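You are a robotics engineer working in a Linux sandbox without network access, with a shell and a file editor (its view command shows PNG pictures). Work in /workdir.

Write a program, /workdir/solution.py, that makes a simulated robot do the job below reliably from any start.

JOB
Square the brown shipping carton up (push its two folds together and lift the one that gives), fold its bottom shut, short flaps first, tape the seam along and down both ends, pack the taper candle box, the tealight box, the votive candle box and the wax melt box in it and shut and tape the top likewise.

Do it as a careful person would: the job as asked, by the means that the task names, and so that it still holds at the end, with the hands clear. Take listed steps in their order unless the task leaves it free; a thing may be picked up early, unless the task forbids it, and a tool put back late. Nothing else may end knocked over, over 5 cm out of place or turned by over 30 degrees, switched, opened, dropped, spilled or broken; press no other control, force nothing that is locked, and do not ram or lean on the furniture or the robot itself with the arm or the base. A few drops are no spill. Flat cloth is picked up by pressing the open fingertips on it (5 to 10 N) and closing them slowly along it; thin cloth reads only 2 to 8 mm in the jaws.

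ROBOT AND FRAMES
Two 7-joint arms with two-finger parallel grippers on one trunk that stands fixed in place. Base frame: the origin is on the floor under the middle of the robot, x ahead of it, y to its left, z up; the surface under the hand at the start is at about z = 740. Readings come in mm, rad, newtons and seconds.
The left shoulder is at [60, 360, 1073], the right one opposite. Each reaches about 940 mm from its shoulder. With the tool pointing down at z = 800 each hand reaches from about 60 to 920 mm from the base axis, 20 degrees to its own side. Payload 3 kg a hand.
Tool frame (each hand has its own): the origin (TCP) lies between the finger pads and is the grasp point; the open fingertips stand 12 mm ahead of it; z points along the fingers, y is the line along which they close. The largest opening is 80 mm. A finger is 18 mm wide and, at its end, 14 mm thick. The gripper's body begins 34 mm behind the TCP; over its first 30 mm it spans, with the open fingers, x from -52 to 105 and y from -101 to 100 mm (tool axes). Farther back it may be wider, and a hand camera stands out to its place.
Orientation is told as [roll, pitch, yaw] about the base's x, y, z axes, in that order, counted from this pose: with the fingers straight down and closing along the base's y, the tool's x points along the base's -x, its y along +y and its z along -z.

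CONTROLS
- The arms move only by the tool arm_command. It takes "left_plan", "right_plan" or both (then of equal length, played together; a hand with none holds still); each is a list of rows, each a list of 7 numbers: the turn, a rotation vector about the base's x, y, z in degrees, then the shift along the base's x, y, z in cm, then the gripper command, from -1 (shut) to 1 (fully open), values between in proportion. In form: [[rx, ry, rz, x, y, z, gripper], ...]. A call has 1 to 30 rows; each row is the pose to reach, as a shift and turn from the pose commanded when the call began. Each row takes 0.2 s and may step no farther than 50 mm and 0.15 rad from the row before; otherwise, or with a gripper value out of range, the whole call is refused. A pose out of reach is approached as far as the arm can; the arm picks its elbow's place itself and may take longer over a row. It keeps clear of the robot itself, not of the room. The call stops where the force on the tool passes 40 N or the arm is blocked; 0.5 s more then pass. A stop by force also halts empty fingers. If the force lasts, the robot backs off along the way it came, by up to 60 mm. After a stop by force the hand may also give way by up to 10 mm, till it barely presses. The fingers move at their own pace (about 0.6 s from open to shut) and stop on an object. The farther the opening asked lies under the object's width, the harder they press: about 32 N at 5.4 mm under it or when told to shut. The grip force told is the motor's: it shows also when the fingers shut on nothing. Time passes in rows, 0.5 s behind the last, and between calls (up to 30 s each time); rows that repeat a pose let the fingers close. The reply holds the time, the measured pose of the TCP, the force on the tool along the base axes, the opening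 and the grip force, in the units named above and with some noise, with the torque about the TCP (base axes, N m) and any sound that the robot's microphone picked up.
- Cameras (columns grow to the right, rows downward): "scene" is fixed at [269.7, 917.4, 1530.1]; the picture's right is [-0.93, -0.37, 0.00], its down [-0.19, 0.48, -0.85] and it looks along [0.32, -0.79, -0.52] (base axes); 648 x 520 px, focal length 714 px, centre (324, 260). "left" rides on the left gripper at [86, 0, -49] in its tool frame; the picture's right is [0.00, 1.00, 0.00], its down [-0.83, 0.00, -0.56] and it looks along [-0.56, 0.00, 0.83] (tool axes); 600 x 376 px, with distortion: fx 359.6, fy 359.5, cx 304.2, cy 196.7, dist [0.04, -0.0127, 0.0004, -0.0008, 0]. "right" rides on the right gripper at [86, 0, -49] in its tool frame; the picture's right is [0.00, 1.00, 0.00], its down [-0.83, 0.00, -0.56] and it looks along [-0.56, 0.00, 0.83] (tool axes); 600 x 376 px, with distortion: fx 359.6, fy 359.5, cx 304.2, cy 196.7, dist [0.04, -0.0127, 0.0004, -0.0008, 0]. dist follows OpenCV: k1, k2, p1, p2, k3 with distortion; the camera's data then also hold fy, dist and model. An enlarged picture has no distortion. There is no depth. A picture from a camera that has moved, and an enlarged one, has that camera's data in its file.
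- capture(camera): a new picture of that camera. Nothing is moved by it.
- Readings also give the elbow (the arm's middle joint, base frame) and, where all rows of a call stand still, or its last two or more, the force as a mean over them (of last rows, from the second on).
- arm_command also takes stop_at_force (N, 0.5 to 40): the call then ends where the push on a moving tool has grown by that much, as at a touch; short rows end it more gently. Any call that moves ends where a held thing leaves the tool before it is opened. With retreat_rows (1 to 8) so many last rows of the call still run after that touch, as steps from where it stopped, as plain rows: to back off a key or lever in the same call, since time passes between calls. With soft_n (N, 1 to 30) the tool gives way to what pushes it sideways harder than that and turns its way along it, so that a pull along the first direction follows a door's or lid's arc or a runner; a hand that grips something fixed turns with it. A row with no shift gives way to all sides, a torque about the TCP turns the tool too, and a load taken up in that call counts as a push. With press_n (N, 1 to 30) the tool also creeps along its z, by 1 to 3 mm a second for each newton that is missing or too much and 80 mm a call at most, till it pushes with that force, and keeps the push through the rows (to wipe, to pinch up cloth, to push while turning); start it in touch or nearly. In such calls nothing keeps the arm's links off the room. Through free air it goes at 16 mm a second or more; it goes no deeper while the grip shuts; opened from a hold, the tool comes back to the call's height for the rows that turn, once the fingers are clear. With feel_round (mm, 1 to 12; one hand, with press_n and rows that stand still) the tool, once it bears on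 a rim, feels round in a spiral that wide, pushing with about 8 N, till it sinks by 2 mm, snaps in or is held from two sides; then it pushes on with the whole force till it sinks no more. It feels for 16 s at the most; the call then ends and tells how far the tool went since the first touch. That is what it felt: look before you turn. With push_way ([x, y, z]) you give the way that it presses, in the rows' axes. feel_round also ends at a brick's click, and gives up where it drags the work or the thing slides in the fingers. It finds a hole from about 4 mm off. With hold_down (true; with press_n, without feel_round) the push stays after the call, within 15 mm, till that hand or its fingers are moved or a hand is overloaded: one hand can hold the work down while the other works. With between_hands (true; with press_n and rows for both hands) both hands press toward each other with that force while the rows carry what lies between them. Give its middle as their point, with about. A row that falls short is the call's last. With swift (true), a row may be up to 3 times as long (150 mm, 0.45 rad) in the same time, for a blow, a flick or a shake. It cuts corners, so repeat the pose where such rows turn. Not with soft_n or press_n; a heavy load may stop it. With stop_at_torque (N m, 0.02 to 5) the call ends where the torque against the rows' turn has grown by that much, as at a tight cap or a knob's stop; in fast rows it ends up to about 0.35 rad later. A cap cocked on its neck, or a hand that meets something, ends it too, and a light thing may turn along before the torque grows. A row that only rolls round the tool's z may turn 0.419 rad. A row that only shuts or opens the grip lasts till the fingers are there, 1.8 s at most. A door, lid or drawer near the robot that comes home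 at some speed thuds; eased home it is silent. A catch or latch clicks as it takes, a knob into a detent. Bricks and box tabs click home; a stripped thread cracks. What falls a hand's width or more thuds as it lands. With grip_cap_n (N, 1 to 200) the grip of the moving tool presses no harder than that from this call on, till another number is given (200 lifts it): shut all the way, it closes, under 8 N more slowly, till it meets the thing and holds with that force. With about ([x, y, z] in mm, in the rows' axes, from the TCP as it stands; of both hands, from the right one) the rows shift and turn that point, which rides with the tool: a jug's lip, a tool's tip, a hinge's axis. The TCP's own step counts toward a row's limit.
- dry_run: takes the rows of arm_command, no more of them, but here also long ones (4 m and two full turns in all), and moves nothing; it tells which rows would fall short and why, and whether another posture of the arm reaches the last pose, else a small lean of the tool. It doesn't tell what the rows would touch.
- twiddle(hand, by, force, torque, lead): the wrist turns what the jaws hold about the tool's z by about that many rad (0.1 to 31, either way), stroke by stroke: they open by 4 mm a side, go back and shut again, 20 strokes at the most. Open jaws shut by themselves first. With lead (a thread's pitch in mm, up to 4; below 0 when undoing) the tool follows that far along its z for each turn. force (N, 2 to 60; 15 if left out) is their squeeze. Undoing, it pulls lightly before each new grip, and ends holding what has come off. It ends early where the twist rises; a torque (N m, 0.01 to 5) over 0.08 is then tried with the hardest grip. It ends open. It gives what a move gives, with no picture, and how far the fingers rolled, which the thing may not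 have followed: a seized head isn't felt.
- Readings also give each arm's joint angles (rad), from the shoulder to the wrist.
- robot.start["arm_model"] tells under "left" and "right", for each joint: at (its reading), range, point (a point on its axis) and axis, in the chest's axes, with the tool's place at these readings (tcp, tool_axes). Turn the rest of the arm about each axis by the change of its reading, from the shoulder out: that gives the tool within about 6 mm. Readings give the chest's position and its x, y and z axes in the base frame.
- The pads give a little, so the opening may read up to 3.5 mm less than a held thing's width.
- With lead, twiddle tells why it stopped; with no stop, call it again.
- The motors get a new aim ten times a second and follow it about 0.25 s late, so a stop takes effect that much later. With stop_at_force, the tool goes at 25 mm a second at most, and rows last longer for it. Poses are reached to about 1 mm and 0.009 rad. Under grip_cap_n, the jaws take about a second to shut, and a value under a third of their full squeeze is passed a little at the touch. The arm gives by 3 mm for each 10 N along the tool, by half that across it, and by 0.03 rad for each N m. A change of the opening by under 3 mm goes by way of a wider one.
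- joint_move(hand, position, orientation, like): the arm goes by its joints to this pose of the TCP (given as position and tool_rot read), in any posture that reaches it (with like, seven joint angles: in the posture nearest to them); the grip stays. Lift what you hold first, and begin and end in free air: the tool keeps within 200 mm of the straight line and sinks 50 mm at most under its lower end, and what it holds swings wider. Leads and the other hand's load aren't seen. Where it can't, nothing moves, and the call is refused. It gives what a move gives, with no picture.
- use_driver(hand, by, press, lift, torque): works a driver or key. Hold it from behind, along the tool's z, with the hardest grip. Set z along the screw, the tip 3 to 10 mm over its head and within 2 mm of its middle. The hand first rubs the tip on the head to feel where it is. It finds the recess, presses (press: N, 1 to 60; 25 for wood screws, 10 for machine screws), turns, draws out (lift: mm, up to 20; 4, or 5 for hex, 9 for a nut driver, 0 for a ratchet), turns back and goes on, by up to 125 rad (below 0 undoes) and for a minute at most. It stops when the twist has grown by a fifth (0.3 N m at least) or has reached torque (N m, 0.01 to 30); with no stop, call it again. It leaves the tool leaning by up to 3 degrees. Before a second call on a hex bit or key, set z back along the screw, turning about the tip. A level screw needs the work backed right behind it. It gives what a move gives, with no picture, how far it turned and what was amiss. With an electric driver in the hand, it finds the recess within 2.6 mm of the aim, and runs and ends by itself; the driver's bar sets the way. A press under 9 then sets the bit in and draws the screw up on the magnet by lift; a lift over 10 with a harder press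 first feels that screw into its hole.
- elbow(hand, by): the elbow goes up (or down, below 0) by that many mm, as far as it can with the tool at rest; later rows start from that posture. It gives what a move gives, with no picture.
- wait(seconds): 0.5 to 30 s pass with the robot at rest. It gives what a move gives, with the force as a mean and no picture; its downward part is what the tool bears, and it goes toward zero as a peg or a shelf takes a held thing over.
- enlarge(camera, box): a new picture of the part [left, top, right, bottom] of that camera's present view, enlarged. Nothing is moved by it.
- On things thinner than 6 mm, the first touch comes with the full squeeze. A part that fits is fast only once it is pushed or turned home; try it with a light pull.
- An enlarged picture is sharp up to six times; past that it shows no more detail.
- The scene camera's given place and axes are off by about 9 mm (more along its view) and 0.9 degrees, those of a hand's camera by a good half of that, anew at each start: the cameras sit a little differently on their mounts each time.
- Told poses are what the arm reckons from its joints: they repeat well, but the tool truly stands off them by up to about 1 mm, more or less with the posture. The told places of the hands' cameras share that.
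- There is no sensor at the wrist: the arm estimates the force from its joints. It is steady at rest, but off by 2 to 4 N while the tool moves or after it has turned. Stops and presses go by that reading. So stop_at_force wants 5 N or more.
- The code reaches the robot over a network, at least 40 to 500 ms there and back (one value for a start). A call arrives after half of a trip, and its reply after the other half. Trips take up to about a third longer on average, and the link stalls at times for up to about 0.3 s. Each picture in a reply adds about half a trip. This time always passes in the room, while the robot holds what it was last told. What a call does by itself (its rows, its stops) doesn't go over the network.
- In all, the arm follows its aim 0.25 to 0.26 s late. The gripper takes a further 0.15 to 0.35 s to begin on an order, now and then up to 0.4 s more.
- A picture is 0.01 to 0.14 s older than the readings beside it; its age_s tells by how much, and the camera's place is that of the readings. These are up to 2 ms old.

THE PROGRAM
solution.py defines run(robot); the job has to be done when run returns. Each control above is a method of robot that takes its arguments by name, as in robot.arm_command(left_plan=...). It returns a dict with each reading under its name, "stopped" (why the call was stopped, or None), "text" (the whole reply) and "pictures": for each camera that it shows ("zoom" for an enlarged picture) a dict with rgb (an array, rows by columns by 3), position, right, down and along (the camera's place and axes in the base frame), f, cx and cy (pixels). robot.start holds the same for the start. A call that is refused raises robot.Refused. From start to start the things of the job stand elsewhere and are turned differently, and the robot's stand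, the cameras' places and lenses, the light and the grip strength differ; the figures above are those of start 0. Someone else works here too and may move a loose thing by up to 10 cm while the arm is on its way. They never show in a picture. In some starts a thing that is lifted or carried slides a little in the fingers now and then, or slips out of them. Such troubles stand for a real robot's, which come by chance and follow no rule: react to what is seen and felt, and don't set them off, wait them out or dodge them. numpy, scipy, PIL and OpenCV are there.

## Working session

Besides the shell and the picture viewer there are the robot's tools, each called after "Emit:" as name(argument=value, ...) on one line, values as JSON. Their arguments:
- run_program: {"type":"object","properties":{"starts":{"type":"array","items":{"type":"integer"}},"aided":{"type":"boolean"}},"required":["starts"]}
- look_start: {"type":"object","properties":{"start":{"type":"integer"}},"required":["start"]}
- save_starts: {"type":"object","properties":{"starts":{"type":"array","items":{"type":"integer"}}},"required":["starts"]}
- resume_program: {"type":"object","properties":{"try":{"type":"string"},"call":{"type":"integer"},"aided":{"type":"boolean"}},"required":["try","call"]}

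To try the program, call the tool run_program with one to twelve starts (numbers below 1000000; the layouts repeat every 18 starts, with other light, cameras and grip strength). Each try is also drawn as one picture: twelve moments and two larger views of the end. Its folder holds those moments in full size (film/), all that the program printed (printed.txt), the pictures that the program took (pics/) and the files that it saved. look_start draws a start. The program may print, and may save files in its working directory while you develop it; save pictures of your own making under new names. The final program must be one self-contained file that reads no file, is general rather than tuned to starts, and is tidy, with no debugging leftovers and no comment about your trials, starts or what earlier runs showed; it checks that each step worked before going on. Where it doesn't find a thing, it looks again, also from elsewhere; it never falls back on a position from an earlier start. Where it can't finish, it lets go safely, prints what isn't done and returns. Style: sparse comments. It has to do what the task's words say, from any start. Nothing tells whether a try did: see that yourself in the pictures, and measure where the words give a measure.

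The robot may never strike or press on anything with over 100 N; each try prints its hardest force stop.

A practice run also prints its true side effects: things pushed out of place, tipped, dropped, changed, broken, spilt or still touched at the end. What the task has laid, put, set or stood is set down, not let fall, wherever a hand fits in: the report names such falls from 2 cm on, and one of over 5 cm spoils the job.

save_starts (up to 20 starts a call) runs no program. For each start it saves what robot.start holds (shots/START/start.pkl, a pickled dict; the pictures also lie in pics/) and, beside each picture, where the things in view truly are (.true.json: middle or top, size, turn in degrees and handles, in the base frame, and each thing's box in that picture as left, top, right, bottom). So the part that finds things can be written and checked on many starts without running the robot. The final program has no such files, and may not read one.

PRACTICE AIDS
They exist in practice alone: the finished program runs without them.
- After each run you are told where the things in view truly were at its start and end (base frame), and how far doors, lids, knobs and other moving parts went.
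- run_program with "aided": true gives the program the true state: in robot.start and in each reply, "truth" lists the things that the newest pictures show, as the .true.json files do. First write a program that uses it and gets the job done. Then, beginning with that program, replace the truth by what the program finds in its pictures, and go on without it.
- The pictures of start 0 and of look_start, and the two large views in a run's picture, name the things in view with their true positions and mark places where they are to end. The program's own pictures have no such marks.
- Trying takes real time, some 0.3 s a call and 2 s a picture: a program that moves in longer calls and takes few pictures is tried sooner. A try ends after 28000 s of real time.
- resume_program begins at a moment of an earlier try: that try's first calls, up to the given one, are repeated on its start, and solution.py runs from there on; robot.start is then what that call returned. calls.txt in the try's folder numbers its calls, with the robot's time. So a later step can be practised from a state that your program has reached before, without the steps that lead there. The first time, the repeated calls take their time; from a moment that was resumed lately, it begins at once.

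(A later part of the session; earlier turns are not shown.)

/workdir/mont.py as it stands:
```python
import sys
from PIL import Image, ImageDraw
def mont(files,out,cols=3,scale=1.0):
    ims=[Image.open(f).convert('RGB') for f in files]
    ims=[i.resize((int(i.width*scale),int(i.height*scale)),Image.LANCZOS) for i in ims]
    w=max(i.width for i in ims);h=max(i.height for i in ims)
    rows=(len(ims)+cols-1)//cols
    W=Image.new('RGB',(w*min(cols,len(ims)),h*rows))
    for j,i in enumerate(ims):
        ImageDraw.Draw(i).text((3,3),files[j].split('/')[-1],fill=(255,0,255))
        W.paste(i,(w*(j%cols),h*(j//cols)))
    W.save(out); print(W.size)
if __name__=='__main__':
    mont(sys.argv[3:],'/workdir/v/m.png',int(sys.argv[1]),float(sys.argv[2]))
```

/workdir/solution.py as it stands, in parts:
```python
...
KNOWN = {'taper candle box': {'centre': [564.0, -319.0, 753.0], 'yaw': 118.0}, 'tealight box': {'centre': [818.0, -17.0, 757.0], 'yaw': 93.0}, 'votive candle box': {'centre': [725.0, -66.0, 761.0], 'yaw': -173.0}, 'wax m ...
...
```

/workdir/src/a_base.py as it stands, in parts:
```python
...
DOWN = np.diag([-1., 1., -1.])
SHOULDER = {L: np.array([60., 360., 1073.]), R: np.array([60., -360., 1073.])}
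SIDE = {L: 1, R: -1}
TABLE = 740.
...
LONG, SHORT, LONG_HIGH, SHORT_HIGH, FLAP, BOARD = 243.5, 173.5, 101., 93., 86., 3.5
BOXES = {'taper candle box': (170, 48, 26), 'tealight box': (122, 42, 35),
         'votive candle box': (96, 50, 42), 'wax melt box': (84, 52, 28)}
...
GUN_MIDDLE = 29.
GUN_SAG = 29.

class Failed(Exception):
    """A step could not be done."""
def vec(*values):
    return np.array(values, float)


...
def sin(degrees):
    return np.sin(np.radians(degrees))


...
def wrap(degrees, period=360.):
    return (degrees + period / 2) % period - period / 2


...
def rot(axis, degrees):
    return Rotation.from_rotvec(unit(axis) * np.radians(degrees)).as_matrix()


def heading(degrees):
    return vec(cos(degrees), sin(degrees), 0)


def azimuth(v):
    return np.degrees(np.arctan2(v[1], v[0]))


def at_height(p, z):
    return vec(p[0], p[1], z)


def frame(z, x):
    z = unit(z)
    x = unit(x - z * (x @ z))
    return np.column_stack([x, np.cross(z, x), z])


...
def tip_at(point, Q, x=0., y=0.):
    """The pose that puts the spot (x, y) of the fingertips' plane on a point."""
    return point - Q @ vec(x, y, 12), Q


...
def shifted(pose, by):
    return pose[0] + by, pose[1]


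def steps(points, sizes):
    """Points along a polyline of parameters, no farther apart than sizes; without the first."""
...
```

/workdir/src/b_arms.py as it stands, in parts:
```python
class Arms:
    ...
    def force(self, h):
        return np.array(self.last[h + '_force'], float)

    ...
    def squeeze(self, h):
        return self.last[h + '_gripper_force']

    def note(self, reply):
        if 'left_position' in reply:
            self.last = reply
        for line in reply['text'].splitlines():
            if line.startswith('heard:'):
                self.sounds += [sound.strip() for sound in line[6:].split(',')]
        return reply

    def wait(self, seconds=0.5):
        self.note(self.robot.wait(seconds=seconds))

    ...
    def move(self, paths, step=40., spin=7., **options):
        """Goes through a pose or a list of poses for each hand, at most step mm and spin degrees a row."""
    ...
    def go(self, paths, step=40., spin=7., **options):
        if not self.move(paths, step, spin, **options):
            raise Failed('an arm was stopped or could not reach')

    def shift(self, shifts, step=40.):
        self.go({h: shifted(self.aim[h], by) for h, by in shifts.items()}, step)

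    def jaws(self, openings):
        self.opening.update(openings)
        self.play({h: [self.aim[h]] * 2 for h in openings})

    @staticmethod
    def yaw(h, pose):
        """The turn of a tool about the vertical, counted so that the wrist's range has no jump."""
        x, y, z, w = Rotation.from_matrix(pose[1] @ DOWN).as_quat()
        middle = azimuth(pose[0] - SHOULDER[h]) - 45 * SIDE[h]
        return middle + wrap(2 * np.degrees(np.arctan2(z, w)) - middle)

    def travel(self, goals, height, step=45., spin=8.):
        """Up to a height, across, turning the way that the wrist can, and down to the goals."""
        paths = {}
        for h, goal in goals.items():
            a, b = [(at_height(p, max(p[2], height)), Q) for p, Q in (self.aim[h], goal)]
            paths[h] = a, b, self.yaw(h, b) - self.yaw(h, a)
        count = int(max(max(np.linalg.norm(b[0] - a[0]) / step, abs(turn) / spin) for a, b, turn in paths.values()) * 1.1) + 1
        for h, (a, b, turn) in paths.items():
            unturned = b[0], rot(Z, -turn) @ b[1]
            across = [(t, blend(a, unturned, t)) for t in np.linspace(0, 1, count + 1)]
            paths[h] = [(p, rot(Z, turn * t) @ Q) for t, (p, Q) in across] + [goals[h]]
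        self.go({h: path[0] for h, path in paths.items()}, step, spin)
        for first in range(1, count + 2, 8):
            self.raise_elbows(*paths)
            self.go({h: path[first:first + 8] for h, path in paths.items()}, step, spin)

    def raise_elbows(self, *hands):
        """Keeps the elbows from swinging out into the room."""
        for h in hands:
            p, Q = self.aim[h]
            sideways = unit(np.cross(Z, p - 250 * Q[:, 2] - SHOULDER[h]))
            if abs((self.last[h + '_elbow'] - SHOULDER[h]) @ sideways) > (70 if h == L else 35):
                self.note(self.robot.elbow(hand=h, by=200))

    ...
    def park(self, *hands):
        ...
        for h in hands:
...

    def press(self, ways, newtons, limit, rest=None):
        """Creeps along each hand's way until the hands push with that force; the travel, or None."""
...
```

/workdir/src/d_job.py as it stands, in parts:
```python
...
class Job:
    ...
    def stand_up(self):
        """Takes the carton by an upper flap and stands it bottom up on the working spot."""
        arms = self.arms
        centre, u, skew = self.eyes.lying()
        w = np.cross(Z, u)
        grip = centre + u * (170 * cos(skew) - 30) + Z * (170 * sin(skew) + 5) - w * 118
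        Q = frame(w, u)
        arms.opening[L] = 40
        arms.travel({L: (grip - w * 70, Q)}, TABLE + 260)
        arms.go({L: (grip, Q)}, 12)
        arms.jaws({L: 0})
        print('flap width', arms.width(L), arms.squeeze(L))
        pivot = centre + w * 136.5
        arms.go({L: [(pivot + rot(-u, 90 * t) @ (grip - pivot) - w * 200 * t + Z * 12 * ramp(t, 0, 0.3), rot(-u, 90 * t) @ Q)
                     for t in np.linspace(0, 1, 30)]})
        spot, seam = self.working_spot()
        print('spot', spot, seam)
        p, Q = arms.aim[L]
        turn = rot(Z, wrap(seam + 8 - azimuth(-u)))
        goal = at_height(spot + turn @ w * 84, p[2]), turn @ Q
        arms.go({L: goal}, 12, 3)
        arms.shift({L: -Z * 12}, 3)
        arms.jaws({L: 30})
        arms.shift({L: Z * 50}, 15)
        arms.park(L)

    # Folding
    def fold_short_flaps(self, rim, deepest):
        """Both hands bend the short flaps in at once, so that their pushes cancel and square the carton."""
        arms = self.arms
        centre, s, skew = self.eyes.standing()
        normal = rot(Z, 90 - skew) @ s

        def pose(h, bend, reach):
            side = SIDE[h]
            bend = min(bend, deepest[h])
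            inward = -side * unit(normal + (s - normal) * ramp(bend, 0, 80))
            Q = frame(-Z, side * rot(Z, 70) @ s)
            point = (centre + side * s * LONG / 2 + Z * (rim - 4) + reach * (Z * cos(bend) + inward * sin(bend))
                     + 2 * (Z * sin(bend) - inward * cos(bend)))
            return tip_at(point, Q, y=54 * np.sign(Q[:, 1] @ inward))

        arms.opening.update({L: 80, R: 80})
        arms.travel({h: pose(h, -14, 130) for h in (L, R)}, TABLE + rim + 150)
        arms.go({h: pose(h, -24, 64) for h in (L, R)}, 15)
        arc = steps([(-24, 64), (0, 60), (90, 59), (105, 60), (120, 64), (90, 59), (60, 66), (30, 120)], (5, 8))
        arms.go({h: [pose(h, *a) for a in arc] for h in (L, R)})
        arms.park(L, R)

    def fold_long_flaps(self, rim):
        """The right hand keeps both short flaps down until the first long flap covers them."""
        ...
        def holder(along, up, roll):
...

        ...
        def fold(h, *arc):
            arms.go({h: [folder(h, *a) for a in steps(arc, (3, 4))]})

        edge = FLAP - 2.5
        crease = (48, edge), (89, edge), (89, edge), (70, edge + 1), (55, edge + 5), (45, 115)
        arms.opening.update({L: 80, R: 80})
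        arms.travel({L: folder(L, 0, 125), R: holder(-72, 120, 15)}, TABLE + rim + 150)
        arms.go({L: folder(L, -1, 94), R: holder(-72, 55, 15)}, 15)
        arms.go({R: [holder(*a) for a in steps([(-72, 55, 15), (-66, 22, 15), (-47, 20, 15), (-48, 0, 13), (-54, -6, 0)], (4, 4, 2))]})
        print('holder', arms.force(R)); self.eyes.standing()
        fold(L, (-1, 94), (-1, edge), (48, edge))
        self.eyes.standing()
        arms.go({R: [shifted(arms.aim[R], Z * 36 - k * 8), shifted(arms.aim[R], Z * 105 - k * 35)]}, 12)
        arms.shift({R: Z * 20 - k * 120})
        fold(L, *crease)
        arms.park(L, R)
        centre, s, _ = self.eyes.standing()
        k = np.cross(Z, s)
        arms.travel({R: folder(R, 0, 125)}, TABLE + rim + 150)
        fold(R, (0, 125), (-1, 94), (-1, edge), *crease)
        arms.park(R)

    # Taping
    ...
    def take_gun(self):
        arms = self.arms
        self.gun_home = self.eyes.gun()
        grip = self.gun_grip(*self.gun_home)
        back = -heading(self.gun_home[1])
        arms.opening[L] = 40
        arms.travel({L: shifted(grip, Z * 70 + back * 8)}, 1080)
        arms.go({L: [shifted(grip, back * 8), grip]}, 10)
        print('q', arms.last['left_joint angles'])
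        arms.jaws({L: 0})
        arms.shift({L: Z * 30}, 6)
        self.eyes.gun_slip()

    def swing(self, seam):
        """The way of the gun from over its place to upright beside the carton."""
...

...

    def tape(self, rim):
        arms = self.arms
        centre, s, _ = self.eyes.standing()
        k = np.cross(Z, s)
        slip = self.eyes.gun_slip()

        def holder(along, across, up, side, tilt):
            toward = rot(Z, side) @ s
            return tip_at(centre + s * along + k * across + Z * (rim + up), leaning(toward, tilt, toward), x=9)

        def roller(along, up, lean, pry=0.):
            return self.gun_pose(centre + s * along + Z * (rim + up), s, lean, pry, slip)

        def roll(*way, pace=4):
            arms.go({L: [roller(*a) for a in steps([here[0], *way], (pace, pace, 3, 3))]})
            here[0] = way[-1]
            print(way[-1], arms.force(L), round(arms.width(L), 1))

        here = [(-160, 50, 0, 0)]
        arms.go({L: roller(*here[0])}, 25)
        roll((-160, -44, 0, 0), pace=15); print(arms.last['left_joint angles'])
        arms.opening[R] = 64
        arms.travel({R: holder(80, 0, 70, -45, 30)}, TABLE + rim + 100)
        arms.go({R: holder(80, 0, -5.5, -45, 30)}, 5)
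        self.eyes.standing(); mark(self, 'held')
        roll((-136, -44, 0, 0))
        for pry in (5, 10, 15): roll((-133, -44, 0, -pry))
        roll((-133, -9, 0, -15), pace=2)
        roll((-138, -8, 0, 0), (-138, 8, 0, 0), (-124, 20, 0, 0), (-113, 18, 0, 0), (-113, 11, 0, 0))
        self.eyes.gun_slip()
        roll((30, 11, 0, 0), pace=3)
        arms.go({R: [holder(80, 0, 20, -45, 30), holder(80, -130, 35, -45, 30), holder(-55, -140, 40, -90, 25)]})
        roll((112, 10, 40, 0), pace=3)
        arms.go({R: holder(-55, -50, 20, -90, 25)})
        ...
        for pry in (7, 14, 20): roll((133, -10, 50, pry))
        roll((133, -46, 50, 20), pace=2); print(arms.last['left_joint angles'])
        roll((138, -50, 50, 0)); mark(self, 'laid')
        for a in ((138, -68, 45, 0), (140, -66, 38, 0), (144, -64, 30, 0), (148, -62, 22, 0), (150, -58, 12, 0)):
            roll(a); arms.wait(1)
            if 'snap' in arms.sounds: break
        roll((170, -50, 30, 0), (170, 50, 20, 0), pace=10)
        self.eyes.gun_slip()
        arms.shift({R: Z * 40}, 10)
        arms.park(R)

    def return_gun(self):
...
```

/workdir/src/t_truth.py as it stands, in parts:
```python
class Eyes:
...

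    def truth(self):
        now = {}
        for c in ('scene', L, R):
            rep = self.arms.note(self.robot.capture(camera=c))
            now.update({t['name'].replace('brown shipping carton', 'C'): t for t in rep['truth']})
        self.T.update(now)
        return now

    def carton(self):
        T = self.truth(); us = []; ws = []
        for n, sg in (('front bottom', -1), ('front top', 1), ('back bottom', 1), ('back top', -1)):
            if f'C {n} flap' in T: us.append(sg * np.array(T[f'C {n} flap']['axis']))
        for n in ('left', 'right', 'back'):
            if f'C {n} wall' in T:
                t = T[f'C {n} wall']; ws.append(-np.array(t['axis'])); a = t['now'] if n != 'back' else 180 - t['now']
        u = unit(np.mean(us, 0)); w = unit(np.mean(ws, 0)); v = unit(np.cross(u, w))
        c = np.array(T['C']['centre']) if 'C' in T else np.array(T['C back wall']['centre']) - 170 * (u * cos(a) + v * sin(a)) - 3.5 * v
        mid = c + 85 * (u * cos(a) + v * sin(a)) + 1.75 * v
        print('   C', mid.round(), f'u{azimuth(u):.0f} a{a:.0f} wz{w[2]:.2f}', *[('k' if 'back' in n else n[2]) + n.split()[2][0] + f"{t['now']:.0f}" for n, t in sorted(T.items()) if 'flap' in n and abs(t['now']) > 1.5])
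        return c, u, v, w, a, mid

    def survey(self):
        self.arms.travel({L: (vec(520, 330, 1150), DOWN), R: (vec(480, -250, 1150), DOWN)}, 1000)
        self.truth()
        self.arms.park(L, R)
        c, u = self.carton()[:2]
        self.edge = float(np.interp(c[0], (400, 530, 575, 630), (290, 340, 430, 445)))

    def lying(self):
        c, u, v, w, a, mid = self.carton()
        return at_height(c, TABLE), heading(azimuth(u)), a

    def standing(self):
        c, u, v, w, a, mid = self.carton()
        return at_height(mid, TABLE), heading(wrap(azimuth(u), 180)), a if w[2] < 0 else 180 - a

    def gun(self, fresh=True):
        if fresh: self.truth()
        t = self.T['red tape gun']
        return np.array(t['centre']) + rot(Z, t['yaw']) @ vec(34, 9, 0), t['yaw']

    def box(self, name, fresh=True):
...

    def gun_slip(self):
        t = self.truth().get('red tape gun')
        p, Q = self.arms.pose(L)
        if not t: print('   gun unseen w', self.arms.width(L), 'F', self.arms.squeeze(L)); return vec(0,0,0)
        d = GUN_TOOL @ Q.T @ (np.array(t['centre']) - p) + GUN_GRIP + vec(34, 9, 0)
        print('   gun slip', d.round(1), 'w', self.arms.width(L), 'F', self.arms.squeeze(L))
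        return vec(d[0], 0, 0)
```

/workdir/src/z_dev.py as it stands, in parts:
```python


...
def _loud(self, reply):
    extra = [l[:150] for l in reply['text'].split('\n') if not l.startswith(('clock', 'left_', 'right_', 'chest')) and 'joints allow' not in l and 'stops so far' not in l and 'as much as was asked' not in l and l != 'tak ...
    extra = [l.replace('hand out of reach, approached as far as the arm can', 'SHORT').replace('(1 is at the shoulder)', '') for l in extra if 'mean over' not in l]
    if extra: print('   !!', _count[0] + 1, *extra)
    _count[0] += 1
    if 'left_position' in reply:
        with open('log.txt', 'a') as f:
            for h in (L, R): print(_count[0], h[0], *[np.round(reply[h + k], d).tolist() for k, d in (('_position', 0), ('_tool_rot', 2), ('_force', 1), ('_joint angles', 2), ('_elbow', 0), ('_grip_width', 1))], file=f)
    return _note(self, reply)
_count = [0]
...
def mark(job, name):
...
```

```bash
cd /workdir; grep -E '^(11[0-9]) l' runs/045*/log.txt;  grep -E '^(7[0-9]|8[0-9]) ' runs/045*/log.txt | cut -c1-90; ls -la --time-style=full-iso runs/045*/ runs/044*/; ls runs/045*/pics | tail -12
```

```text
111 l [481.0, 450.0, 1100.0] [0.0, 0.0, 0.0] [0.5, -0.4, 0.9] [-0.42, -0.39, 0.19, 2.39, 0.08, 1.13, -0.27] [26.0, 328.0, 1396.0] 40.0
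112 l [623.0, 372.0, 1088.0] [0.01, 0.29, 1.0] [1.8, -3.0, 1.2] [-0.4, 0.15, 0.33, 1.82, 0.18, 1.36, 0.88] [185.0, 384.0, 1374.0] 40.0
113 l [730.0, 313.0, 840.0] [0.01, 0.5, 1.75] [2.4, -3.3, 0.4] [-0.32, 0.7, 0.35, 1.77, 0.44, 0.7, 1.35] [318.0, 417.0, 1265.0] 40.0
114 l [732.0, 306.0, 771.0] [0.0, 0.5, 1.75] [1.4, -3.4, 5.0] [-0.29, 0.85, 0.34, 1.71, 0.44, 0.6, 1.31] [344.0, 417.0, 1224.0] 40.0
115 l [731.0, 306.0, 771.0] [0.0, 0.5, 1.75] [2.5, -2.8, 5.2] [-0.29, 0.85, 0.34, 1.72, 0.45, 0.6, 1.31] [344.0, 417.0, 1224.0] 21.8
116 l [731.0, 306.0, 800.0] [0.01, 0.51, 1.75] [3.2, -3.5, -2.7] [-0.3, 0.78, 0.34, 1.74, 0.46, 0.64, 1.32] [334.0, 416.0, 1242.0] 21.8
70 l [550.0, 221.0, 1082.0] [0.0, -0.28, -0.94] [0.1, 0.8, -0.4] [-0.15, -0.24, 0.36, 2.35
70 r [470.0, -41.0, 1081.0] [0.22, 0.38, -0.86] [-0.8, -0.2, 0.1] [0.72, -0.16, -0.15, 2.2
71 l [567.0, 162.0, 1063.0] [0.0, -0.35, -1.18] [-1.5, 1.9, 0.5] [-0.07, -0.11, 0.38, 2.27
71 r [456.0, 22.0, 1076.0] [0.3, 0.47, -1.05] [-0.7, -0.2, 0.4] [0.77, -0.14, -0.07, 2.34,
72 l [566.0, 164.0, 1033.0] [0.0, -0.35, -1.18] [-0.7, 1.2, 0.6] [-0.06, -0.06, 0.38, 2.31
72 r [456.0, 22.0, 1011.0] [0.3, 0.47, -1.04] [-1.5, 0.3, 1.2] [0.79, -0.03, -0.06, 2.38, 
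73 l [566.0, 164.0, 1032.0] [0.0, -0.35, -1.18] [0.4, 1.4, -0.4] [-0.06, -0.06, 0.38, 2.31
73 r [477.0, 31.0, 936.0] [0.0, 0.48, -1.18] [-0.1, 0.8, 6.1] [0.82, 0.23, -0.15, 2.18, 0.
77 l [591.0, 104.0, 999.0] [-0.0, -0.35, -1.18] [-1.4, 1.3, 6.6] [-0.0, 0.12, 0.42, 2.21, 
77 r [477.0, 31.0, 936.0] [0.0, 0.49, -1.18] [-0.5, 0.6, 3.3] [0.82, 0.23, -0.15, 2.18, 0.
81 l [591.0, 104.0, 999.0] [-0.0, -0.35, -1.18] [-0.9, 1.6, 6.1] [-0.0, 0.12, 0.42, 2.21, 
81 r [490.0, -2.0, 1041.0] [0.0, 0.48, -1.18] [-0.6, 0.7, -0.6] [0.77, 0.04, -0.2, 2.15, 0
82 l [591.0, 104.0, 998.0] [0.0, -0.35, -1.18] [-1.8, 2.5, 4.2] [-0.0, 0.12, 0.42, 2.21, 0
82 r [535.0, -113.0, 1061.0] [0.0, 0.49, -1.18] [-1.4, 1.5, 1.7] [0.64, -0.0, -0.3, 2.13, 
83 l [597.0, 90.0, 1003.0] [0.0, -0.35, -1.18] [-0.7, 1.5, 1.1] [0.02, 0.15, 0.42, 2.17, 0
83 r [536.0, -112.0, 1061.0] [0.0, 0.48, -1.18] [-0.3, 1.1, 0.5] [0.64, -0.0, -0.3, 2.13, 
84 l [598.0, 86.0, 1021.0] [0.0, -0.35, -1.18] [-0.1, 1.5, -0.8] [0.02, 0.13, 0.42, 2.14, 
84 r [536.0, -112.0, 1061.0] [0.0, 0.48, -1.18] [-1.5, 1.3, 1.0] [0.64, -0.0, -0.3, 2.13, 
85 l [598.0, 86.0, 1080.0] [0.0, -0.35, -1.18] [0.1, 1.8, -1.5] [0.01, 0.05, 0.42, 2.08, 0
85 r [536.0, -112.0, 1081.0] [0.0, 0.48, -1.18] [-1.3, 0.5, -0.3] [0.63, -0.03, -0.3, 2.1,
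86 l [504.0, 378.0, 1097.0] [0.0, -0.08, -0.23] [0.7, -0.1, 0.7] [-0.32, -0.38, 0.25, 2.41
86 r [531.0, -255.0, 1097.0] [0.0, 0.1, -0.24] [-0.1, 0.7, -0.4] [0.56, -0.17, -0.34, 2.17
87 l [481.0, 450.0, 1099.0] [0.0, 0.0, 0.0] [0.3, -1.2, 0.2] [-0.42, -0.38, 0.19, 2.39, 0.
87 r [530.0, -291.0, 1100.0] [-0.0, -0.0, 0.0] [-0.2, 0.0, -0.1] [0.61, -0.27, -0.44, 2.26
runs/044_start4/:
total 1252
drwxr-xr-x  4 agent agent    4096 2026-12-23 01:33:12.609363619 +0000 .
drwxr-xr-x 46 agent agent    4096 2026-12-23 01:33:39.593364758 +0000 ..
-rw-r--r--  1 agent agent    1734 1970-01-01 00:00:00.000000000 +0000 calls.txt
drwxr-xr-x  2 agent agent    4096 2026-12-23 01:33:12.601363619 +0000 film
-rw-r--r--  1 agent agent 1212595 1970-01-01 00:00:00.000000000 +0000 film.png
-rw-r--r--  1 agent agent    6254 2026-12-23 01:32:58.590525510 +0000 log.txt
drwxr-xr-x  2 agent agent    4096 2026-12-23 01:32:01.215989772 +0000 pics
-rw-r--r--  1 agent agent    1327 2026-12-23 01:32:58.593363028 +0000 printed.txt
-rw-r--r--  1 agent agent   30382 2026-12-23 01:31:40.080760745 +0000 solution.py

runs/045_start4/:
total 1424
drwxr-xr-x  4 agent agent    4096 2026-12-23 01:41:04.313383515 +0000 .
drwxr-xr-x 46 agent agent    4096 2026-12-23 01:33:39.593364758 +0000 ..
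-rw-r--r--  1 agent agent    4095 1970-01-01 00:00:00.000000000 +0000 calls.txt
drwxr-xr-x  2 agent agent    4096 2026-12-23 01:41:04.241383512 +0000 film
-rw-r--r--  1 agent agent 1366680 1970-01-01 00:00:00.000000000 +0000 film.png
-rw-r--r--  1 agent agent   24922 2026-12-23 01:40:25.113381862 +0000 log.txt
drwxr-xr-x  2 agent agent    4096 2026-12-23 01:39:41.761432940 +0000 pics
-rw-r--r--  1 agent agent    2173 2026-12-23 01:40:25.113381862 +0000 printed.txt
-rw-r--r--  1 agent agent   30402 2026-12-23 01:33:39.598947781 +0000 solution.py
208_scene.json
208_scene.png
209_left.json
209_left.png
210_right.json
210_right.png
211_scene.json
211_scene.png
212_left.json
212_left.png
213_right.json
213_right.png
```

```bash
cd /workdir; wc -l runs/045*/calls.txt; sed -n '52,56p;116,120p' runs/045*/calls.txt; cat runs/045*/pics/213_right.json; ls runs/045*/pics | head -4
```

```text
192 runs/045_start4/calls.txt
52 91.8 s capture
53 92.0 s capture
54 93.0 s arm_command
55 94.1 s elbow
56 96.0 s arm_command
116 189.8 s arm_command
117 192.2 s arm_command
118 194.2 s arm_command
119 194.4 s capture
120 194.6 s capture
{"position": [443.4, -290.8, 1148.2], "right": [-0.0021, 1.0, -0.0029], "down": [0.8239, 0.0034, 0.5668], "along": [0.5668, -0.0013, -0.8239], "f": 359.6, "cx": 304.2, "cy": 196.7, "fy": 359.5, "dist": [0.04, -0.0127, 0.0004, -0.0008, 0], "model": "radial", "age_s": 0.018}069_right.json
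069_right.png
073_scene.json
073_scene.png
```

```bash
cd /workdir; python3 - <<'E'
s=open('src/a_base.py').read()
s=s.replace("GUN_SAG = 29.","GUN_SAG = 27.5")
open('src/a_base.py','w').write(s)

s=open('src/t_truth.py').read()
a=s.index("    def truth(self):"); b=s.index("    def carton(self):")
s=s[:a]+'''    @staticmethod
    def view(target, bearing, slope=38, distance=480):
        Q = rot(Z, bearing) @ rot(Y, 34 - slope) @ DOWN
        return target - Q @ (distance * vec(-0.56, 0, 0.83) + vec(86, 0, -49)), Q

    def truth(self, cams=(L, R), label=''):
        import pickle
        now = {}; pics = {}
        for c in cams:
            rep = self.arms.note(self.robot.capture(camera=c)); pics[c] = rep['pictures'][c]
            now.update({t['name'].replace('brown shipping carton', 'C'): t for t in rep['truth']})
        pickle.dump(dict(pics=pics, truth=now, poses={h: self.arms.pose(h) for h in (L, R)}), open(f'look_{_count[0]:03d}_{label}.pkl', 'wb'))
        self.T.update(now)
        return now

    def watch(self, z):
        t = at_height(self.mid, TABLE + z)
        self.arms.travel({L: self.view(t, -55), R: self.view(t, 85)}, 1080)
        self.arms.relax(L, R)

'''+s[b:]
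s=s.replace("def carton(self):\n        T = self.truth();","def carton(self, label=''):\n        T = self.truth(label=label);")
s=s.replace("        return c, u, v, w, a, mid","        self.mid = mid\n        return c, u, v, w, a, mid")
s=s.replace("""    def lying(self):
        c, u, v, w, a, mid = self.carton()""","""    def lying(self):
        self.watch(80)
        c, u, v, w, a, mid = self.carton('lying')""")
s=s.replace("""    def standing(self):
        c, u, v, w, a, mid = self.carton()""","""    def standing(self, rim):
        self.watch(rim - 40)
        c, u, v, w, a, mid = self.carton('standing')""")
a=s.index("    def survey(self):"); b=s.index("    def lying(self):")
s=s[:a]+'''    def survey(self):
        self.truth(('scene',))
        c, u = self.carton()[:2]
        self.edge = float(np.interp(c[0], (400, 530, 575, 630), (290, 340, 430, 445)))

'''+s[b:]
s=s.replace("t = self.truth().get('red tape gun')","t = self.truth((L, 'scene'), 'held').get('red tape gun')")
s=s.replace("""        if fresh: self.truth()
        t = self.T['red tape gun']""","""        if fresh:
            t = self.T['red tape gun']
            self.arms.travel({L: self.view(np.array(t['centre']), t['yaw'] + 180, 10, 330)}, 1040); self.truth((L,), 'gun')
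        t = self.T['red tape gun']""")
s=s.replace("        if fresh: self.truth()\n        return np.array(self.T[name]","        if fresh: self.truth((R,), 'box')\n        return np.array(self.T[name]")
open('src/t_truth.py','w').write(s)

s=open('src/b_arms.py').read()
s=s.replace("""1080)
        for h in hands:
            angles""","""1080)
        self.relax(*hands)

    def relax(self, *hands):
        for h in hands:
            angles""")
s=s.replace("""        self.go({h: path[0] for h, path in paths.items()}, step, spin)
""","""        if any(self.aim[h][0][2] < height - 1 for h in paths):
            self.go({h: path[0] for h, path in paths.items()}, step, spin)
""")
s=s.replace("range(1, count + 2, 8)","range(1, count + 2, 15)").replace("first + 8]","first + 15]")
s=s.replace("""            if abs((self.last[h + '_elbow'] - SHOULDER[h]) @ sideways) > (70 if h == L else 35):""","""            elbow = self.last[h + '_elbow'] - SHOULDER[h]
            if abs(elbow @ sideways) > (20 if h == R and elbow[1] < -45 else 110):""")
open('src/b_arms.py','w').write(s)

s=open('src/d_job.py').read()
s=s.replace("        arms.park(L, R)\n","").replace("        arms.park(L)\n","").replace("        arms.park(R)\n","")
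s=s.replace("print('holder', arms.force(R)); self.eyes.standing()","print('holder', arms.force(R)); self.eyes.carton()")
s=s.replace("        self.eyes.standing()\n","        self.eyes.carton()\n")
s=s.replace("self.eyes.standing(); mark(self, 'held')","self.eyes.carton('held'); mark(self, 'held')")
s=s.replace("self.eyes.standing()","self.eyes.standing(rim)")
s=s.replace("        fold(L, *crease)\n","        fold(L, *crease[:2]); print(arms.force(L)); self.eyes.carton(); fold(L, *crease[2:])\n")
s=s.replace("(-1, edge), *crease)\n","(-1, edge), *crease[:2]); print(arms.force(R)); self.eyes.carton(); fold(R, *crease[2:])\n")
s=s.replace("""        back = -heading(self.gun_home[1])
""","").replace("shifted(grip, Z * 70 + back * 8)}, 1080)","shifted(grip, Z * 70)}, TABLE + 100)").replace("arms.go({L: [shifted(grip, back * 8), grip]}, 10)","arms.go({L: grip}, 10); print(arms.force(L))")
s=s.replace("""    def tape(self, rim):
        arms = self.arms
        centre, s, _ = self.eyes.standing(rim)
        k = np.cross(Z, s)
""","""    def tape(self, rim, centre, s):
        arms = self.arms
        k = np.cross(Z, s)
""")
a=s.index("        here = [(-160, 50, 0, 0)]"); b=s.index("        roll((-136, -44, 0, 0))")
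s=s[:a]+'''        arms.opening[R] = 80
        arms.travel({R: holder(80, 0, 85, -8, 10)}, TABLE + rim + 120)
        arms.go({R: holder(80, 0, 32, -8, 10)}, 5, stop_at_force=20)
        print('straddle', arms.force(R))
        arms.opening[R] = 64
        arms.go({R: [holder(*a) for a in steps([(80, 0, 32, -8, 10), (80, 0, 5, -45, 30), (80, 0, -5.5, -45, 30)], 3)]})
        print('hold', arms.force(R))
        here = [(-160, 50, 0, 0)]
        arms.go({L: [shifted(roller(*here[0]), k * 150), roller(*here[0])]}, 30)
        roll((-160, -44, 0, 0), pace=15); print(arms.last['left_joint angles'])
        self.eyes.carton('held'); mark(self, 'held')
'''+s[b:]
s=s.replace("""        arms.shift({R: Z * 40}, 10)
""","""        arms.shift({R: Z * 40}, 10)
        arms.park(R)
""")
s+='''
    # Turning over and packing

    def turn_over(self):
        """Takes the carton between both hands by its long walls and rolls it onto its taped bottom."""
        arms = self.arms
        centre, s, _ = self.eyes.standing(186.5)
        k = np.cross(Z, s)

        def pose(h, out, up, roll, tilt):
            side = SIDE[h] * k
            Q = rot(k, roll) @ rot(s, SIDE[h] * tilt) @ frame(-side, -Z)
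            return tip_at(centre + side * (out + 9 * abs(sin(tilt))) + Z * up, Q)

        def both(*way, sizes=(10, 10, 6, 3)):
            arms.go({h: [pose(h, *a) for a in steps(way, sizes)] for h in (L, R)})
            print(way[-1], arms.force(L), arms.force(R))

        wall = (SHORT + BOARD) / 2
        arms.opening.update({L: 80, R: 80})
        arms.travel({h: pose(h, wall + 40, 290, 0, 60) for h in (L, R)}, 1030)
        both((wall + 40, 290, 0, 60), (wall + 25, 200, 0, 15), (wall + 25, 116, 0, 15), sizes=(20, 20, 6, 5))
        arms.wait()
        rest = {h: arms.force(h) for h in (L, R)}
        both((wall + 25, 116, 0, 15), (wall, 116, 0, 15), sizes=5)
        gone = arms.press({L: -k, R: k}, 10, 12, rest)
        print('gone', gone)
        if gone is None:
            raise Failed('the carton was not felt between the hands')
        out = wall - gone
        both((out, 116, 0, 15), (out, 240, 0, 0))
        both((out, 240, 0, 0), (out, 240, 90, 0))
        both((out, 240, 90, 0), (out, 240, 180, 0))
        both((out, 240, 180, 0), (out, 120, 180, -20), (out, 80, 180, -20))
        print('down', arms.press({L: -Z, R: -Z}, 3, 16))
        arms.shift({L: k * 25, R: -k * 25}, 5)
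        both((wall + 25, 80, 180, -20), (wall + 70, 200, 180, -35), (wall + 110, 300, 180, -70), sizes=(20, 20, 6, 5))

    def pack(self, name, along, yaw, offset, floor, centre, s):
        arms = self.arms
        length, width, height = BOXES[name]
        place, lie = self.eyes.box(name, False)
        lie = azimuth(place - SHOULDER[R]) + 20 + wrap(lie - azimuth(place - SHOULDER[R]) - 20, 180)
        arms.opening[R] = width + 22
        arms.travel({R: self.eyes.view(place, lie, 34, 230)}, TABLE + 270)
        place, seen = self.eyes.box(name)
        Q = rot(Z, lie + wrap(seen - lie, 180)) @ DOWN
        grip = at_height(place, TABLE + height - 7) + Q[:, 0] * offset, Q
        arms.go({R: [shifted(grip, Z * 50), grip]}, 15)
        arms.jaws({R: 0})
        print(name, arms.width(R), arms.squeeze(R))
        goal = centre + s * along + Z * (floor + height - 7), rot(Z, azimuth(s) + yaw) @ DOWN
        arms.travel({R: (at_height(goal[0], TABLE + 175), goal[1])}, TABLE + 270)
        for z in (150, 130, 100, 75, 60, 45, 30, 0):
            z = max(z, goal[0][2] - TABLE + 1)
            ok = arms.move({R: (at_height(goal[0], TABLE + z), goal[1])}, 5, stop_at_force=8)
            print(z, ok, arms.force(R), arms.pose(R)[0])
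            if not ok or z <= goal[0][2] - TABLE + 1: break
        arms.jaws({R: width + 8})
        arms.shift({R: Z * 200}, 20)
'''
open('src/d_job.py','w').write(s)
s=open('src/z_dev.py').read()
s=s.replace("if 'mean over' not in l]","if 'mean over' not in l and not l.endswith('can: row 1')]")
open('src/z_dev.py','w').write(s)
E
cat > /tmp/m2.py <<'E'
def run(robot):
    _count[0]=118
    j=Job(robot); j.eyes.mid=vec(480,25,0); j.eyes.edge=340
    j.fold_long_flaps(186.5); mark(j,'long')
    c,s,_=j.eyes.standing(186.5); j.take_gun(); mark(j,'gun')
    j.arms.go({L:j.swing(azimuth(s))},35,6); mark(j,'swing')
    j.tape(186.5,c,s); mark(j,'taped'); j.return_gun(); mark(j,'back'); print(j.eyes.gun())
    j.turn_over(); j.eyes.standing(101)
E
LAY=4 ./mk < /tmp/m2.py
```

```text
(no output)
```

Emit:
resume_program(try="045_start4", call=118, aided=true)

```text
start 4: the program crashed; ended at 299 s after 52 calls; force stops 0; side effects: order carton back bottom is still touched; order carton front bottom is still touched; order gun is still touched; picture: runs/046_start4/film.png
truly, at the start (base frame, mm): brown shipping carton middle [530.0, 105.0, 742.0], turned -90.0 degrees; taper candle box middle [564.0, -319.0, 753.0], turned 118.0 degrees; brown shipping carton inside top [485.0, 105.0, 828.0], turned -90.0 degrees; tealight box middle [818.0, -17.0, 757.0], turned 93.0 degrees; votive candle box middle [725.0, -66.0, 761.0], turned -173.0 degrees; wax melt box middle [702.0, -293.0, 754.0], turned 58.0 degrees; brown shipping carton left wall middle [530.0, 140.0, 749.0], turned to 2.0 degrees (shut 90.0, open 0.0); brown shipping carton left bottom flap middle [440.0, 140.0, 749.0], turned to 0.0 degrees (shut 90.0, open 0.0); brown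 shipping carton front bottom flap middle [436.0, 105.0, 742.0], turned to 0.0 degrees (shut 90.0, open 0.0); brown shipping carton left top flap middle [620.0, 140.0, 749.0], turned to 0.0 degrees (shut 90.0, open 0.0); brown shipping carton front top flap middle [624.0, 105.0, 742.0], turned to 0.0 degrees (shut 90.0, open 0.0); brown shipping carton back wall middle [530.0, -65.0, 752.0], turned to 178.0 degrees (shut 90.0, open 0.0); brown shipping carton back bottom flap middle [436.0, -65.0, 752.0], turned to 0.0 degrees (shut 90.0, open 0.0); red tape gun middle [754.0, 271.0, 769.0], turned -80.0 degrees; brown shipping carton back top flap middle [624.0, -65.0, 752.0], turned to 0.0 degrees (shut 90.0, open 0.0); brown shipping carton right top flap middle [620.0, -100.0, 745.0], turned to -0.0 degrees (shut 90.0, open 0.0)
truly, at the end (base frame, mm): brown shipping carton middle [458.0, 109.0, 876.0], turned -160.0 degrees; taper candle box middle [564.0, -319.0, 753.0], turned 118.0 degrees; brown shipping carton inside top [488.0, 27.0, 921.0], turned -160.0 degrees; tealight box middle [818.0, -17.0, 757.0], turned 93.0 degrees; votive candle box middle [725.0, -66.0, 761.0], turned -173.0 degrees; wax melt box middle [702.0, -293.0, 754.0], turned 58.0 degrees; brown shipping carton left bottom flap middle [561.0, 54.0, 923.0], turned to 90.0 degrees (shut 90.0, open 0.0); red tape gun middle [278.0, 129.0, 1127.0], turned 108.0 degrees; brown shipping carton left wall middle [602.0, 68.0, 876.0], turned to 89.4 degrees (shut 90.0, open 0.0); brown shipping carton front bottom flap middle [473.0, 68.0, 927.0], turned to 90.3 degrees (shut 90.0, open 0.0); brown shipping carton back bottom flap middle [501.0, -14.0, 927.0], turned to 90.3 degrees (shut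 90.0, open 0.0); brown shipping carton right bottom flap middle [413.0, 0.0, 923.0], turned to 90.0 degrees (shut 90.0, open 0.0); brown shipping carton left top flap middle [602.0, 68.0, 786.0], turned to 0.0 degrees (shut 90.0, open 0.0); brown shipping carton front top flap middle [459.0, 108.0, 783.0], turned to 0.9 degrees (shut 90.0, open 0.0); brown shipping carton right wall middle [372.0, -14.0, 876.0], turned to 89.4 degrees (shut 90.0, open 0.0); brown shipping carton right top flap middle [372.0, -14.0, 787.0], turned to -0.0 degrees (shut 90.0, open 0.0)
truly, parts that move: brown shipping carton left wall turns from 90 (shut) to 0 (open) degrees: 2 at the start, 2 to 89.9 on the way, 89.4 at the end; brown shipping carton left bottom flap turns from 90 (shut) to 0 (open) degrees: 0 at the start, 0 to 120.3 on the way, 90 at the end; brown shipping carton front bottom flap turns from 90 (shut) to 0 (open) degrees: 0 at the start, -1.5 to 90.3 on the way, 90.3 at the end; brown shipping carton left top flap turns from 90 (shut) to 0 (open) degrees: 0 at the start, 0 to 0 on the way, 0 at the end; brown shipping carton front top flap turns from 90 (shut) to 0 (open) degrees: 0 at the start, -0.5 to 1.7 on the way, 0.9 at the end; brown shipping carton back wall turns from 90 (shut) to 0 (open) degrees: 178 at the start, 90.1 to 178 on the way, 90.6 at the end; brown shipping carton back bottom flap turns from 90 (shut) to 0 (open) degrees: 0 at the start, -3.2 to 90.3 on the way, 90.3 at the end; brown shipping carton back top flap turns from 90 (shut) to 0 (open) degrees: 0 at the start, 0 to 2 on the way, 1.3 at the end
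   C [480.  25. 876.] u-158 a88 wz-1.00 lb64 rb64
holder [-1.   1.   3.3]
   C [488.  28. 876.] u-158 a88 wz-1.00 lb93 rb93
   C [488.  27. 876.] u-158 a88 wz-1.00 fb46 lb93 rb93
[-2.4  0.6  3.5]
   C [488.  29. 876.] u-158 a88 wz-1.00 fb89 lb90 rb90
   C [490.  26. 876.] u-160 a88 wz-1.00 fb44 lb89 rb85
[ 0.2 -0.6  2.2]
   C [488.  23. 876.] u-160 a90 wz-1.00 kb89 kt2 fb40 lb90 rb90
== long call 148 t 256
   C [486.  28. 876.] u-160 a90 wz-1.00 kb46 fb40 lb87 rb87
[ 2.9 -3.   2.7]
q [-0.367, 0.869, 0.422, 1.728, 0.3, 0.571, 1.4]
   gun slip [-0.4  0.9 -0.6] w 21.8 F 22.1
== gun call 161 t 272
== swing call 163 t 282
   gun slip [-1.2  0.5 -1.8] w 21.8 F 21.5
straddle [0.1 0.5 4.2]
hold [-3.2 -1.3 15.4]
   !! 170 left SHORT: row 13 (row 13: joint 4 at its end ; short by 23.0 mm and 0.0 rad)
Traceback (most recent call last):
  File "solution.py", line 752, in run
    j.tape(186.5,c,s); mark(j,'taped'); j.return_gun(); mark(j,'back'); print(j.eyes.gun())
    ~~~~~~^^^^^^^^^^^
  File "solution.py", line 636, in tape
    arms.go({L: [shifted(roller(*here[0]), k * 150), roller(*here[0])]}, 30)
    ~~~~~~~^^^^^^^^^^^^^^^^^^^^^^^^^^^^^^^^^^^^^^^^^^^^^^^^^^^^^^^^^^^^^^^^^
  File "solution.py", line 204, in go
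    raise Failed('an arm was stopped or could not reach')
<run_path>.Failed: an arm was stopped or could not reach
```

```bash
cd /workdir; python3 - <<'E'
s=open('src/d_job.py').read()
a=s.index("        here = [(-160, 50, 0, 0)]"); b=s.index("        self.eyes.carton('held')")
s=s[:a]+s[b:]
s=s.replace("""        arms.opening[R] = 80
        arms.travel({R: holder(80, 0, 85""","""        here = [(-160, 90, 0, 0)]
        arms.go({L: roller(*here[0])}, 35)
        roll((-160, -44, 0, 0), pace=15); print(arms.last['left_joint angles'])
        arms.opening[R] = 80
        arms.travel({R: holder(80, 0, 85""")
open('src/d_job.py','w').write(s)
E
cat > /tmp/m2.py <<'E'
def run(robot):
    _count[0]=163
    j=Job(robot); j.eyes.mid=vec(480,25,0); j.eyes.edge=340
    c,s=vec(486,28,740),heading(20); j.gun_home=(np.array(KNOWN['red tape gun']['centre'])+rot(Z,-80)@vec(34,9,0),-80)
    j.tape(186.5,c,s); mark(j,'taped'); j.return_gun(); mark(j,'back'); j.eyes.T.update(KNOWN); print(j.eyes.gun())
    j.turn_over(); j.eyes.standing(101)
E
LAY=4 ./mk < /tmp/m2.py
```

```text
(no output)
```

Emit:
resume_program(try="046_start4", call=163, aided=true)

```text
start 4: the program crashed; ended at 322 s after 19 calls; force stops 0; side effects: order carton back bottom is still touched; order carton front bottom is still touched; order gun is still touched; picture: runs/047_start4/film.png
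truly, at the start (base frame, mm): brown shipping carton middle [530.0, 105.0, 742.0], turned -90.0 degrees; taper candle box middle [564.0, -319.0, 753.0], turned 118.0 degrees; brown shipping carton inside top [485.0, 105.0, 828.0], turned -90.0 degrees; tealight box middle [818.0, -17.0, 757.0], turned 93.0 degrees; votive candle box middle [725.0, -66.0, 761.0], turned -173.0 degrees; wax melt box middle [702.0, -293.0, 754.0], turned 58.0 degrees; brown shipping carton left wall middle [530.0, 140.0, 749.0], turned to 2.0 degrees (shut 90.0, open 0.0); brown shipping carton left bottom flap middle [440.0, 140.0, 749.0], turned to 0.0 degrees (shut 90.0, open 0.0); brown shipping carton front bottom flap middle [436.0, 105.0, 742.0], turned to 0.0 degrees (shut 90.0, open 0.0); brown shipping carton left top flap middle [620.0, 140.0, 749.0], turned to 0.0 degrees (shut 90.0, open 0.0); brown shipping carton front top flap middle [624.0, 105.0, 742.0], turned to 0.0 degrees (shut 90.0, open 0.0); brown shipping carton back wall middle [530.0, -65.0, 752.0], turned to 178.0 degrees (shut 90.0, open 0.0); brown shipping carton back bottom flap middle [436.0, -65.0, 752.0], turned to 0.0 degrees (shut 90.0, open 0.0); red tape gun middle [754.0, 271.0, 769.0], turned -80.0 degrees; brown shipping carton back top flap middle [624.0, -65.0, 752.0], turned to 0.0 degrees (shut 90.0, open 0.0); brown shipping carton right top flap middle [620.0, -100.0, 745.0], turned to -0.0 degrees (shut 90.0, open 0.0)
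truly, at the end (base frame, mm): brown shipping carton middle [459.0, 110.0, 876.0], turned -160.0 degrees; taper candle box middle [564.0, -319.0, 753.0], turned 118.0 degrees; brown shipping carton inside top [488.0, 28.0, 921.0], turned -160.0 degrees; tealight box middle [818.0, -17.0, 757.0], turned 93.0 degrees; votive candle box middle [725.0, -66.0, 761.0], turned -173.0 degrees; wax melt box middle [702.0, -293.0, 754.0], turned 58.0 degrees; brown shipping carton left bottom flap middle [561.0, 54.0, 923.0], turned to 90.0 degrees (shut 90.0, open 0.0); red tape gun middle [413.0, 5.0, 1075.0], turned 45.0 degrees; brown shipping carton left wall middle [602.0, 68.0, 876.0], turned to 89.4 degrees (shut 90.0, open 0.0); brown shipping carton front bottom flap middle [473.0, 69.0, 927.0], turned to 90.3 degrees (shut 90.0, open 0.0); brown shipping carton back bottom flap middle [501.0, -14.0, 927.0], turned to 90.3 degrees (shut 90.0, open 0.0); brown shipping carton right bottom flap middle [413.0, 1.0, 923.0], turned to 90.0 degrees (shut 90.0, open 0.0); brown shipping carton left top flap middle [602.0, 68.0, 786.0], turned to 0.0 degrees (shut 90.0, open 0.0); brown shipping carton front top flap middle [459.0, 109.0, 783.0], turned to 0.7 degrees (shut 90.0, open 0.0); brown shipping carton right wall middle [372.0, -13.0, 876.0], turned to 89.4 degrees (shut 90.0, open 0.0); brown shipping carton right top flap middle [372.0, -13.0, 786.0], turned to -0.0 degrees (shut 90.0, open 0.0)
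truly, parts that move: brown shipping carton left wall turns from 90 (shut) to 0 (open) degrees: 2 at the start, 2 to 89.9 on the way, 89.4 at the end; brown shipping carton left bottom flap turns from 90 (shut) to 0 (open) degrees: 0 at the start, 0 to 92.7 on the way, 90 at the end; brown shipping carton front bottom flap turns from 90 (shut) to 0 (open) degrees: 0 at the start, -1.5 to 90.3 on the way, 90.3 at the end; brown shipping carton left top flap turns from 90 (shut) to 0 (open) degrees: 0 at the start, 0 to 0 on the way, 0 at the end; brown shipping carton front top flap turns from 90 (shut) to 0 (open) degrees: 0 at the start, -0.5 to 1.1 on the way, 0.7 at the end; brown shipping carton back wall turns from 90 (shut) to 0 (open) degrees: 178 at the start, 90.1 to 178 on the way, 90.6 at the end; brown shipping carton back bottom flap turns from 90 (shut) to 0 (open) degrees: 0 at the start, -1.4 to 90.3 on the way, 90.3 at the end; brown shipping carton back top flap turns from 90 (shut) to 0 (open) degrees: 0 at the start, 0 to 2 on the way, 1.2 at the end
   gun slip [-1.1  0.4 -1.9] w 21.8 F 22.2
(-160, -44, 0, 0) [-2.   2.1 -5. ] 21.8
[-0.204, -1.319, 1.265, 2.822, 2.306, 1.094, -1.499]
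straddle [0.  1.2 4.3]
hold [-3.  -0.7 15.3]
   C [487.  28. 876.] u-160 a89 wz-1.00 kb90 fb90 lb90 rb90
== held call 173 t 300
(-136, -44, 0, 0) [-2.2  1.  -5.9] 21.8
   !! 175 heard: rip
(-133, -44, 0, -5) [-5.3 -0.1 -5.1] 23.3
(-133, -44, 0, -10) [-7.2 -0.8 -5.1] 25.5
(-133, -44, 0, -15) [-6.9 -1.4 -4.7] 27.8
(-133, -9, 0, -15) [-6.4 -0.4 -5.5] 27.8
   !! 179 heard: rip
(-113, 11, 0, 0) [-3.8  1.  17.4] 21.8
   gun slip [5.2 0.4 2.9] w 21.8 F 21.6
   !! 182 left SHORT: row 29 (row 29: the arm would meet the other arm; short by 4.0 mm and 0.0 rad) heard: rip, rip, rip, rip
Traceback (most recent call last):
  File "solution.py", line 750, in run
    j.tape(186.5,c,s); mark(j,'taped'); j.return_gun(); mark(j,'back'); j.eyes.T.update(KNOWN); print(j.eyes.gun())
    ~~~~~~^^^^^^^^^^^
  File "solution.py", line 644, in tape
    roll((30, 11, 0, 0), pace=3)
    ~~~~^^^^^^^^^^^^^^^^^^^^^^^^
  File "solution.py", line 624, in roll
    arms.go({L: [roller(*a) for a in steps([here[0], *way], (pace, pace, 3, 3))]})
    ~~~~~~~^^^^^^^^^^^^^^^^^^^^^^^^^^^^^^^^^^^^^^^^^^^^^^^^^^^^^^^^^^^^^^^^^^^^^^^
  File "solution.py", line 204, in go
    raise Failed('an arm was stopped or could not reach')
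<run_path>.Failed: an arm was stopped or could not reach
```

```bash
cd /workdir; ls runs/047*/film runs/047*/pics; tail -8 runs/047*/log.txt; python3 mont.py 2 1 $(ls runs/047*/film/* | tail -1) $(ls runs/047*/pics/*.png | tail -3)
```

```text
runs/047_start4/film:
00_192s.png
01_204s.png
02_218s.png
03_232s.png
04_248s.png
05_263s.png
06_263s.png
07_279s.png
08_283s.png
09_300s.png
10_315s.png
11_322s.png

runs/047_start4/pics:
200_left.json
200_left.png
201_scene.json
201_scene.png
209_left.json
209_left.png
210_right.json
210_right.png
217_left.json
217_left.png
218_scene.json
218_scene.png
177 l [329.0, -30.0, 1060.0] [0.5, -1.04, -1.66] [-6.9, -1.4, -4.7] [-0.27, -1.39, 1.32, 2.81, 2.37, 1.06, -1.68] [-215.0, 201.0, 1149.0] 27.8
177 r [561.0, 56.0, 944.0] [-0.0, -0.52, 2.7] [-0.8, 0.1, 14.2] [0.6, 0.61, -0.03, 1.51, 0.46, 1.34, -2.32] [268.0, -222.0, 1284.0] 63.6
178 l [329.0, -30.0, 1095.0] [0.5, -1.03, -1.66] [-6.4, -0.4, -5.5] [-0.27, -1.4, 1.22, 2.79, 2.25, 1.08, -1.63] [-215.0, 203.0, 1153.0] 27.8
178 r [561.0, 56.0, 944.0] [-0.0, -0.52, 2.7] [0.0, 0.3, 14.0] [0.6, 0.61, -0.03, 1.51, 0.46, 1.34, -2.32] [268.0, -222.0, 1284.0] 63.6
179 l [348.0, -22.0, 1124.0] [0.05, -1.1, -1.26] [-3.8, 1.0, 17.4] [-0.36, -1.28, 1.08, 2.74, 2.12, 1.21, -1.52] [-187.0, 190.0, 1202.0] 21.8
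179 r [561.0, 56.0, 944.0] [-0.0, -0.52, 2.71] [-1.4, 0.5, 14.0] [0.62, 0.61, -0.06, 1.51, 0.48, 1.35, -2.33] [266.0, -220.0, 1284.0] 63.6
182 l [426.0, 7.0, 1119.0] [0.07, -1.1, -1.28] [-5.3, 0.9, 6.1] [-0.64, -1.12, 1.1, 2.64, 2.09, 1.32, -1.69] [-113.0, 141.0, 1243.0] 23.7
182 r [561.0, 56.0, 944.0] [-0.0, -0.52, 2.71] [-1.5, 0.4, 14.4] [0.62, 0.61, -0.06, 1.51, 0.48, 1.35, -2.33] [266.0, -220.0, 1284.0] 63.6
(1296, 1040)
```

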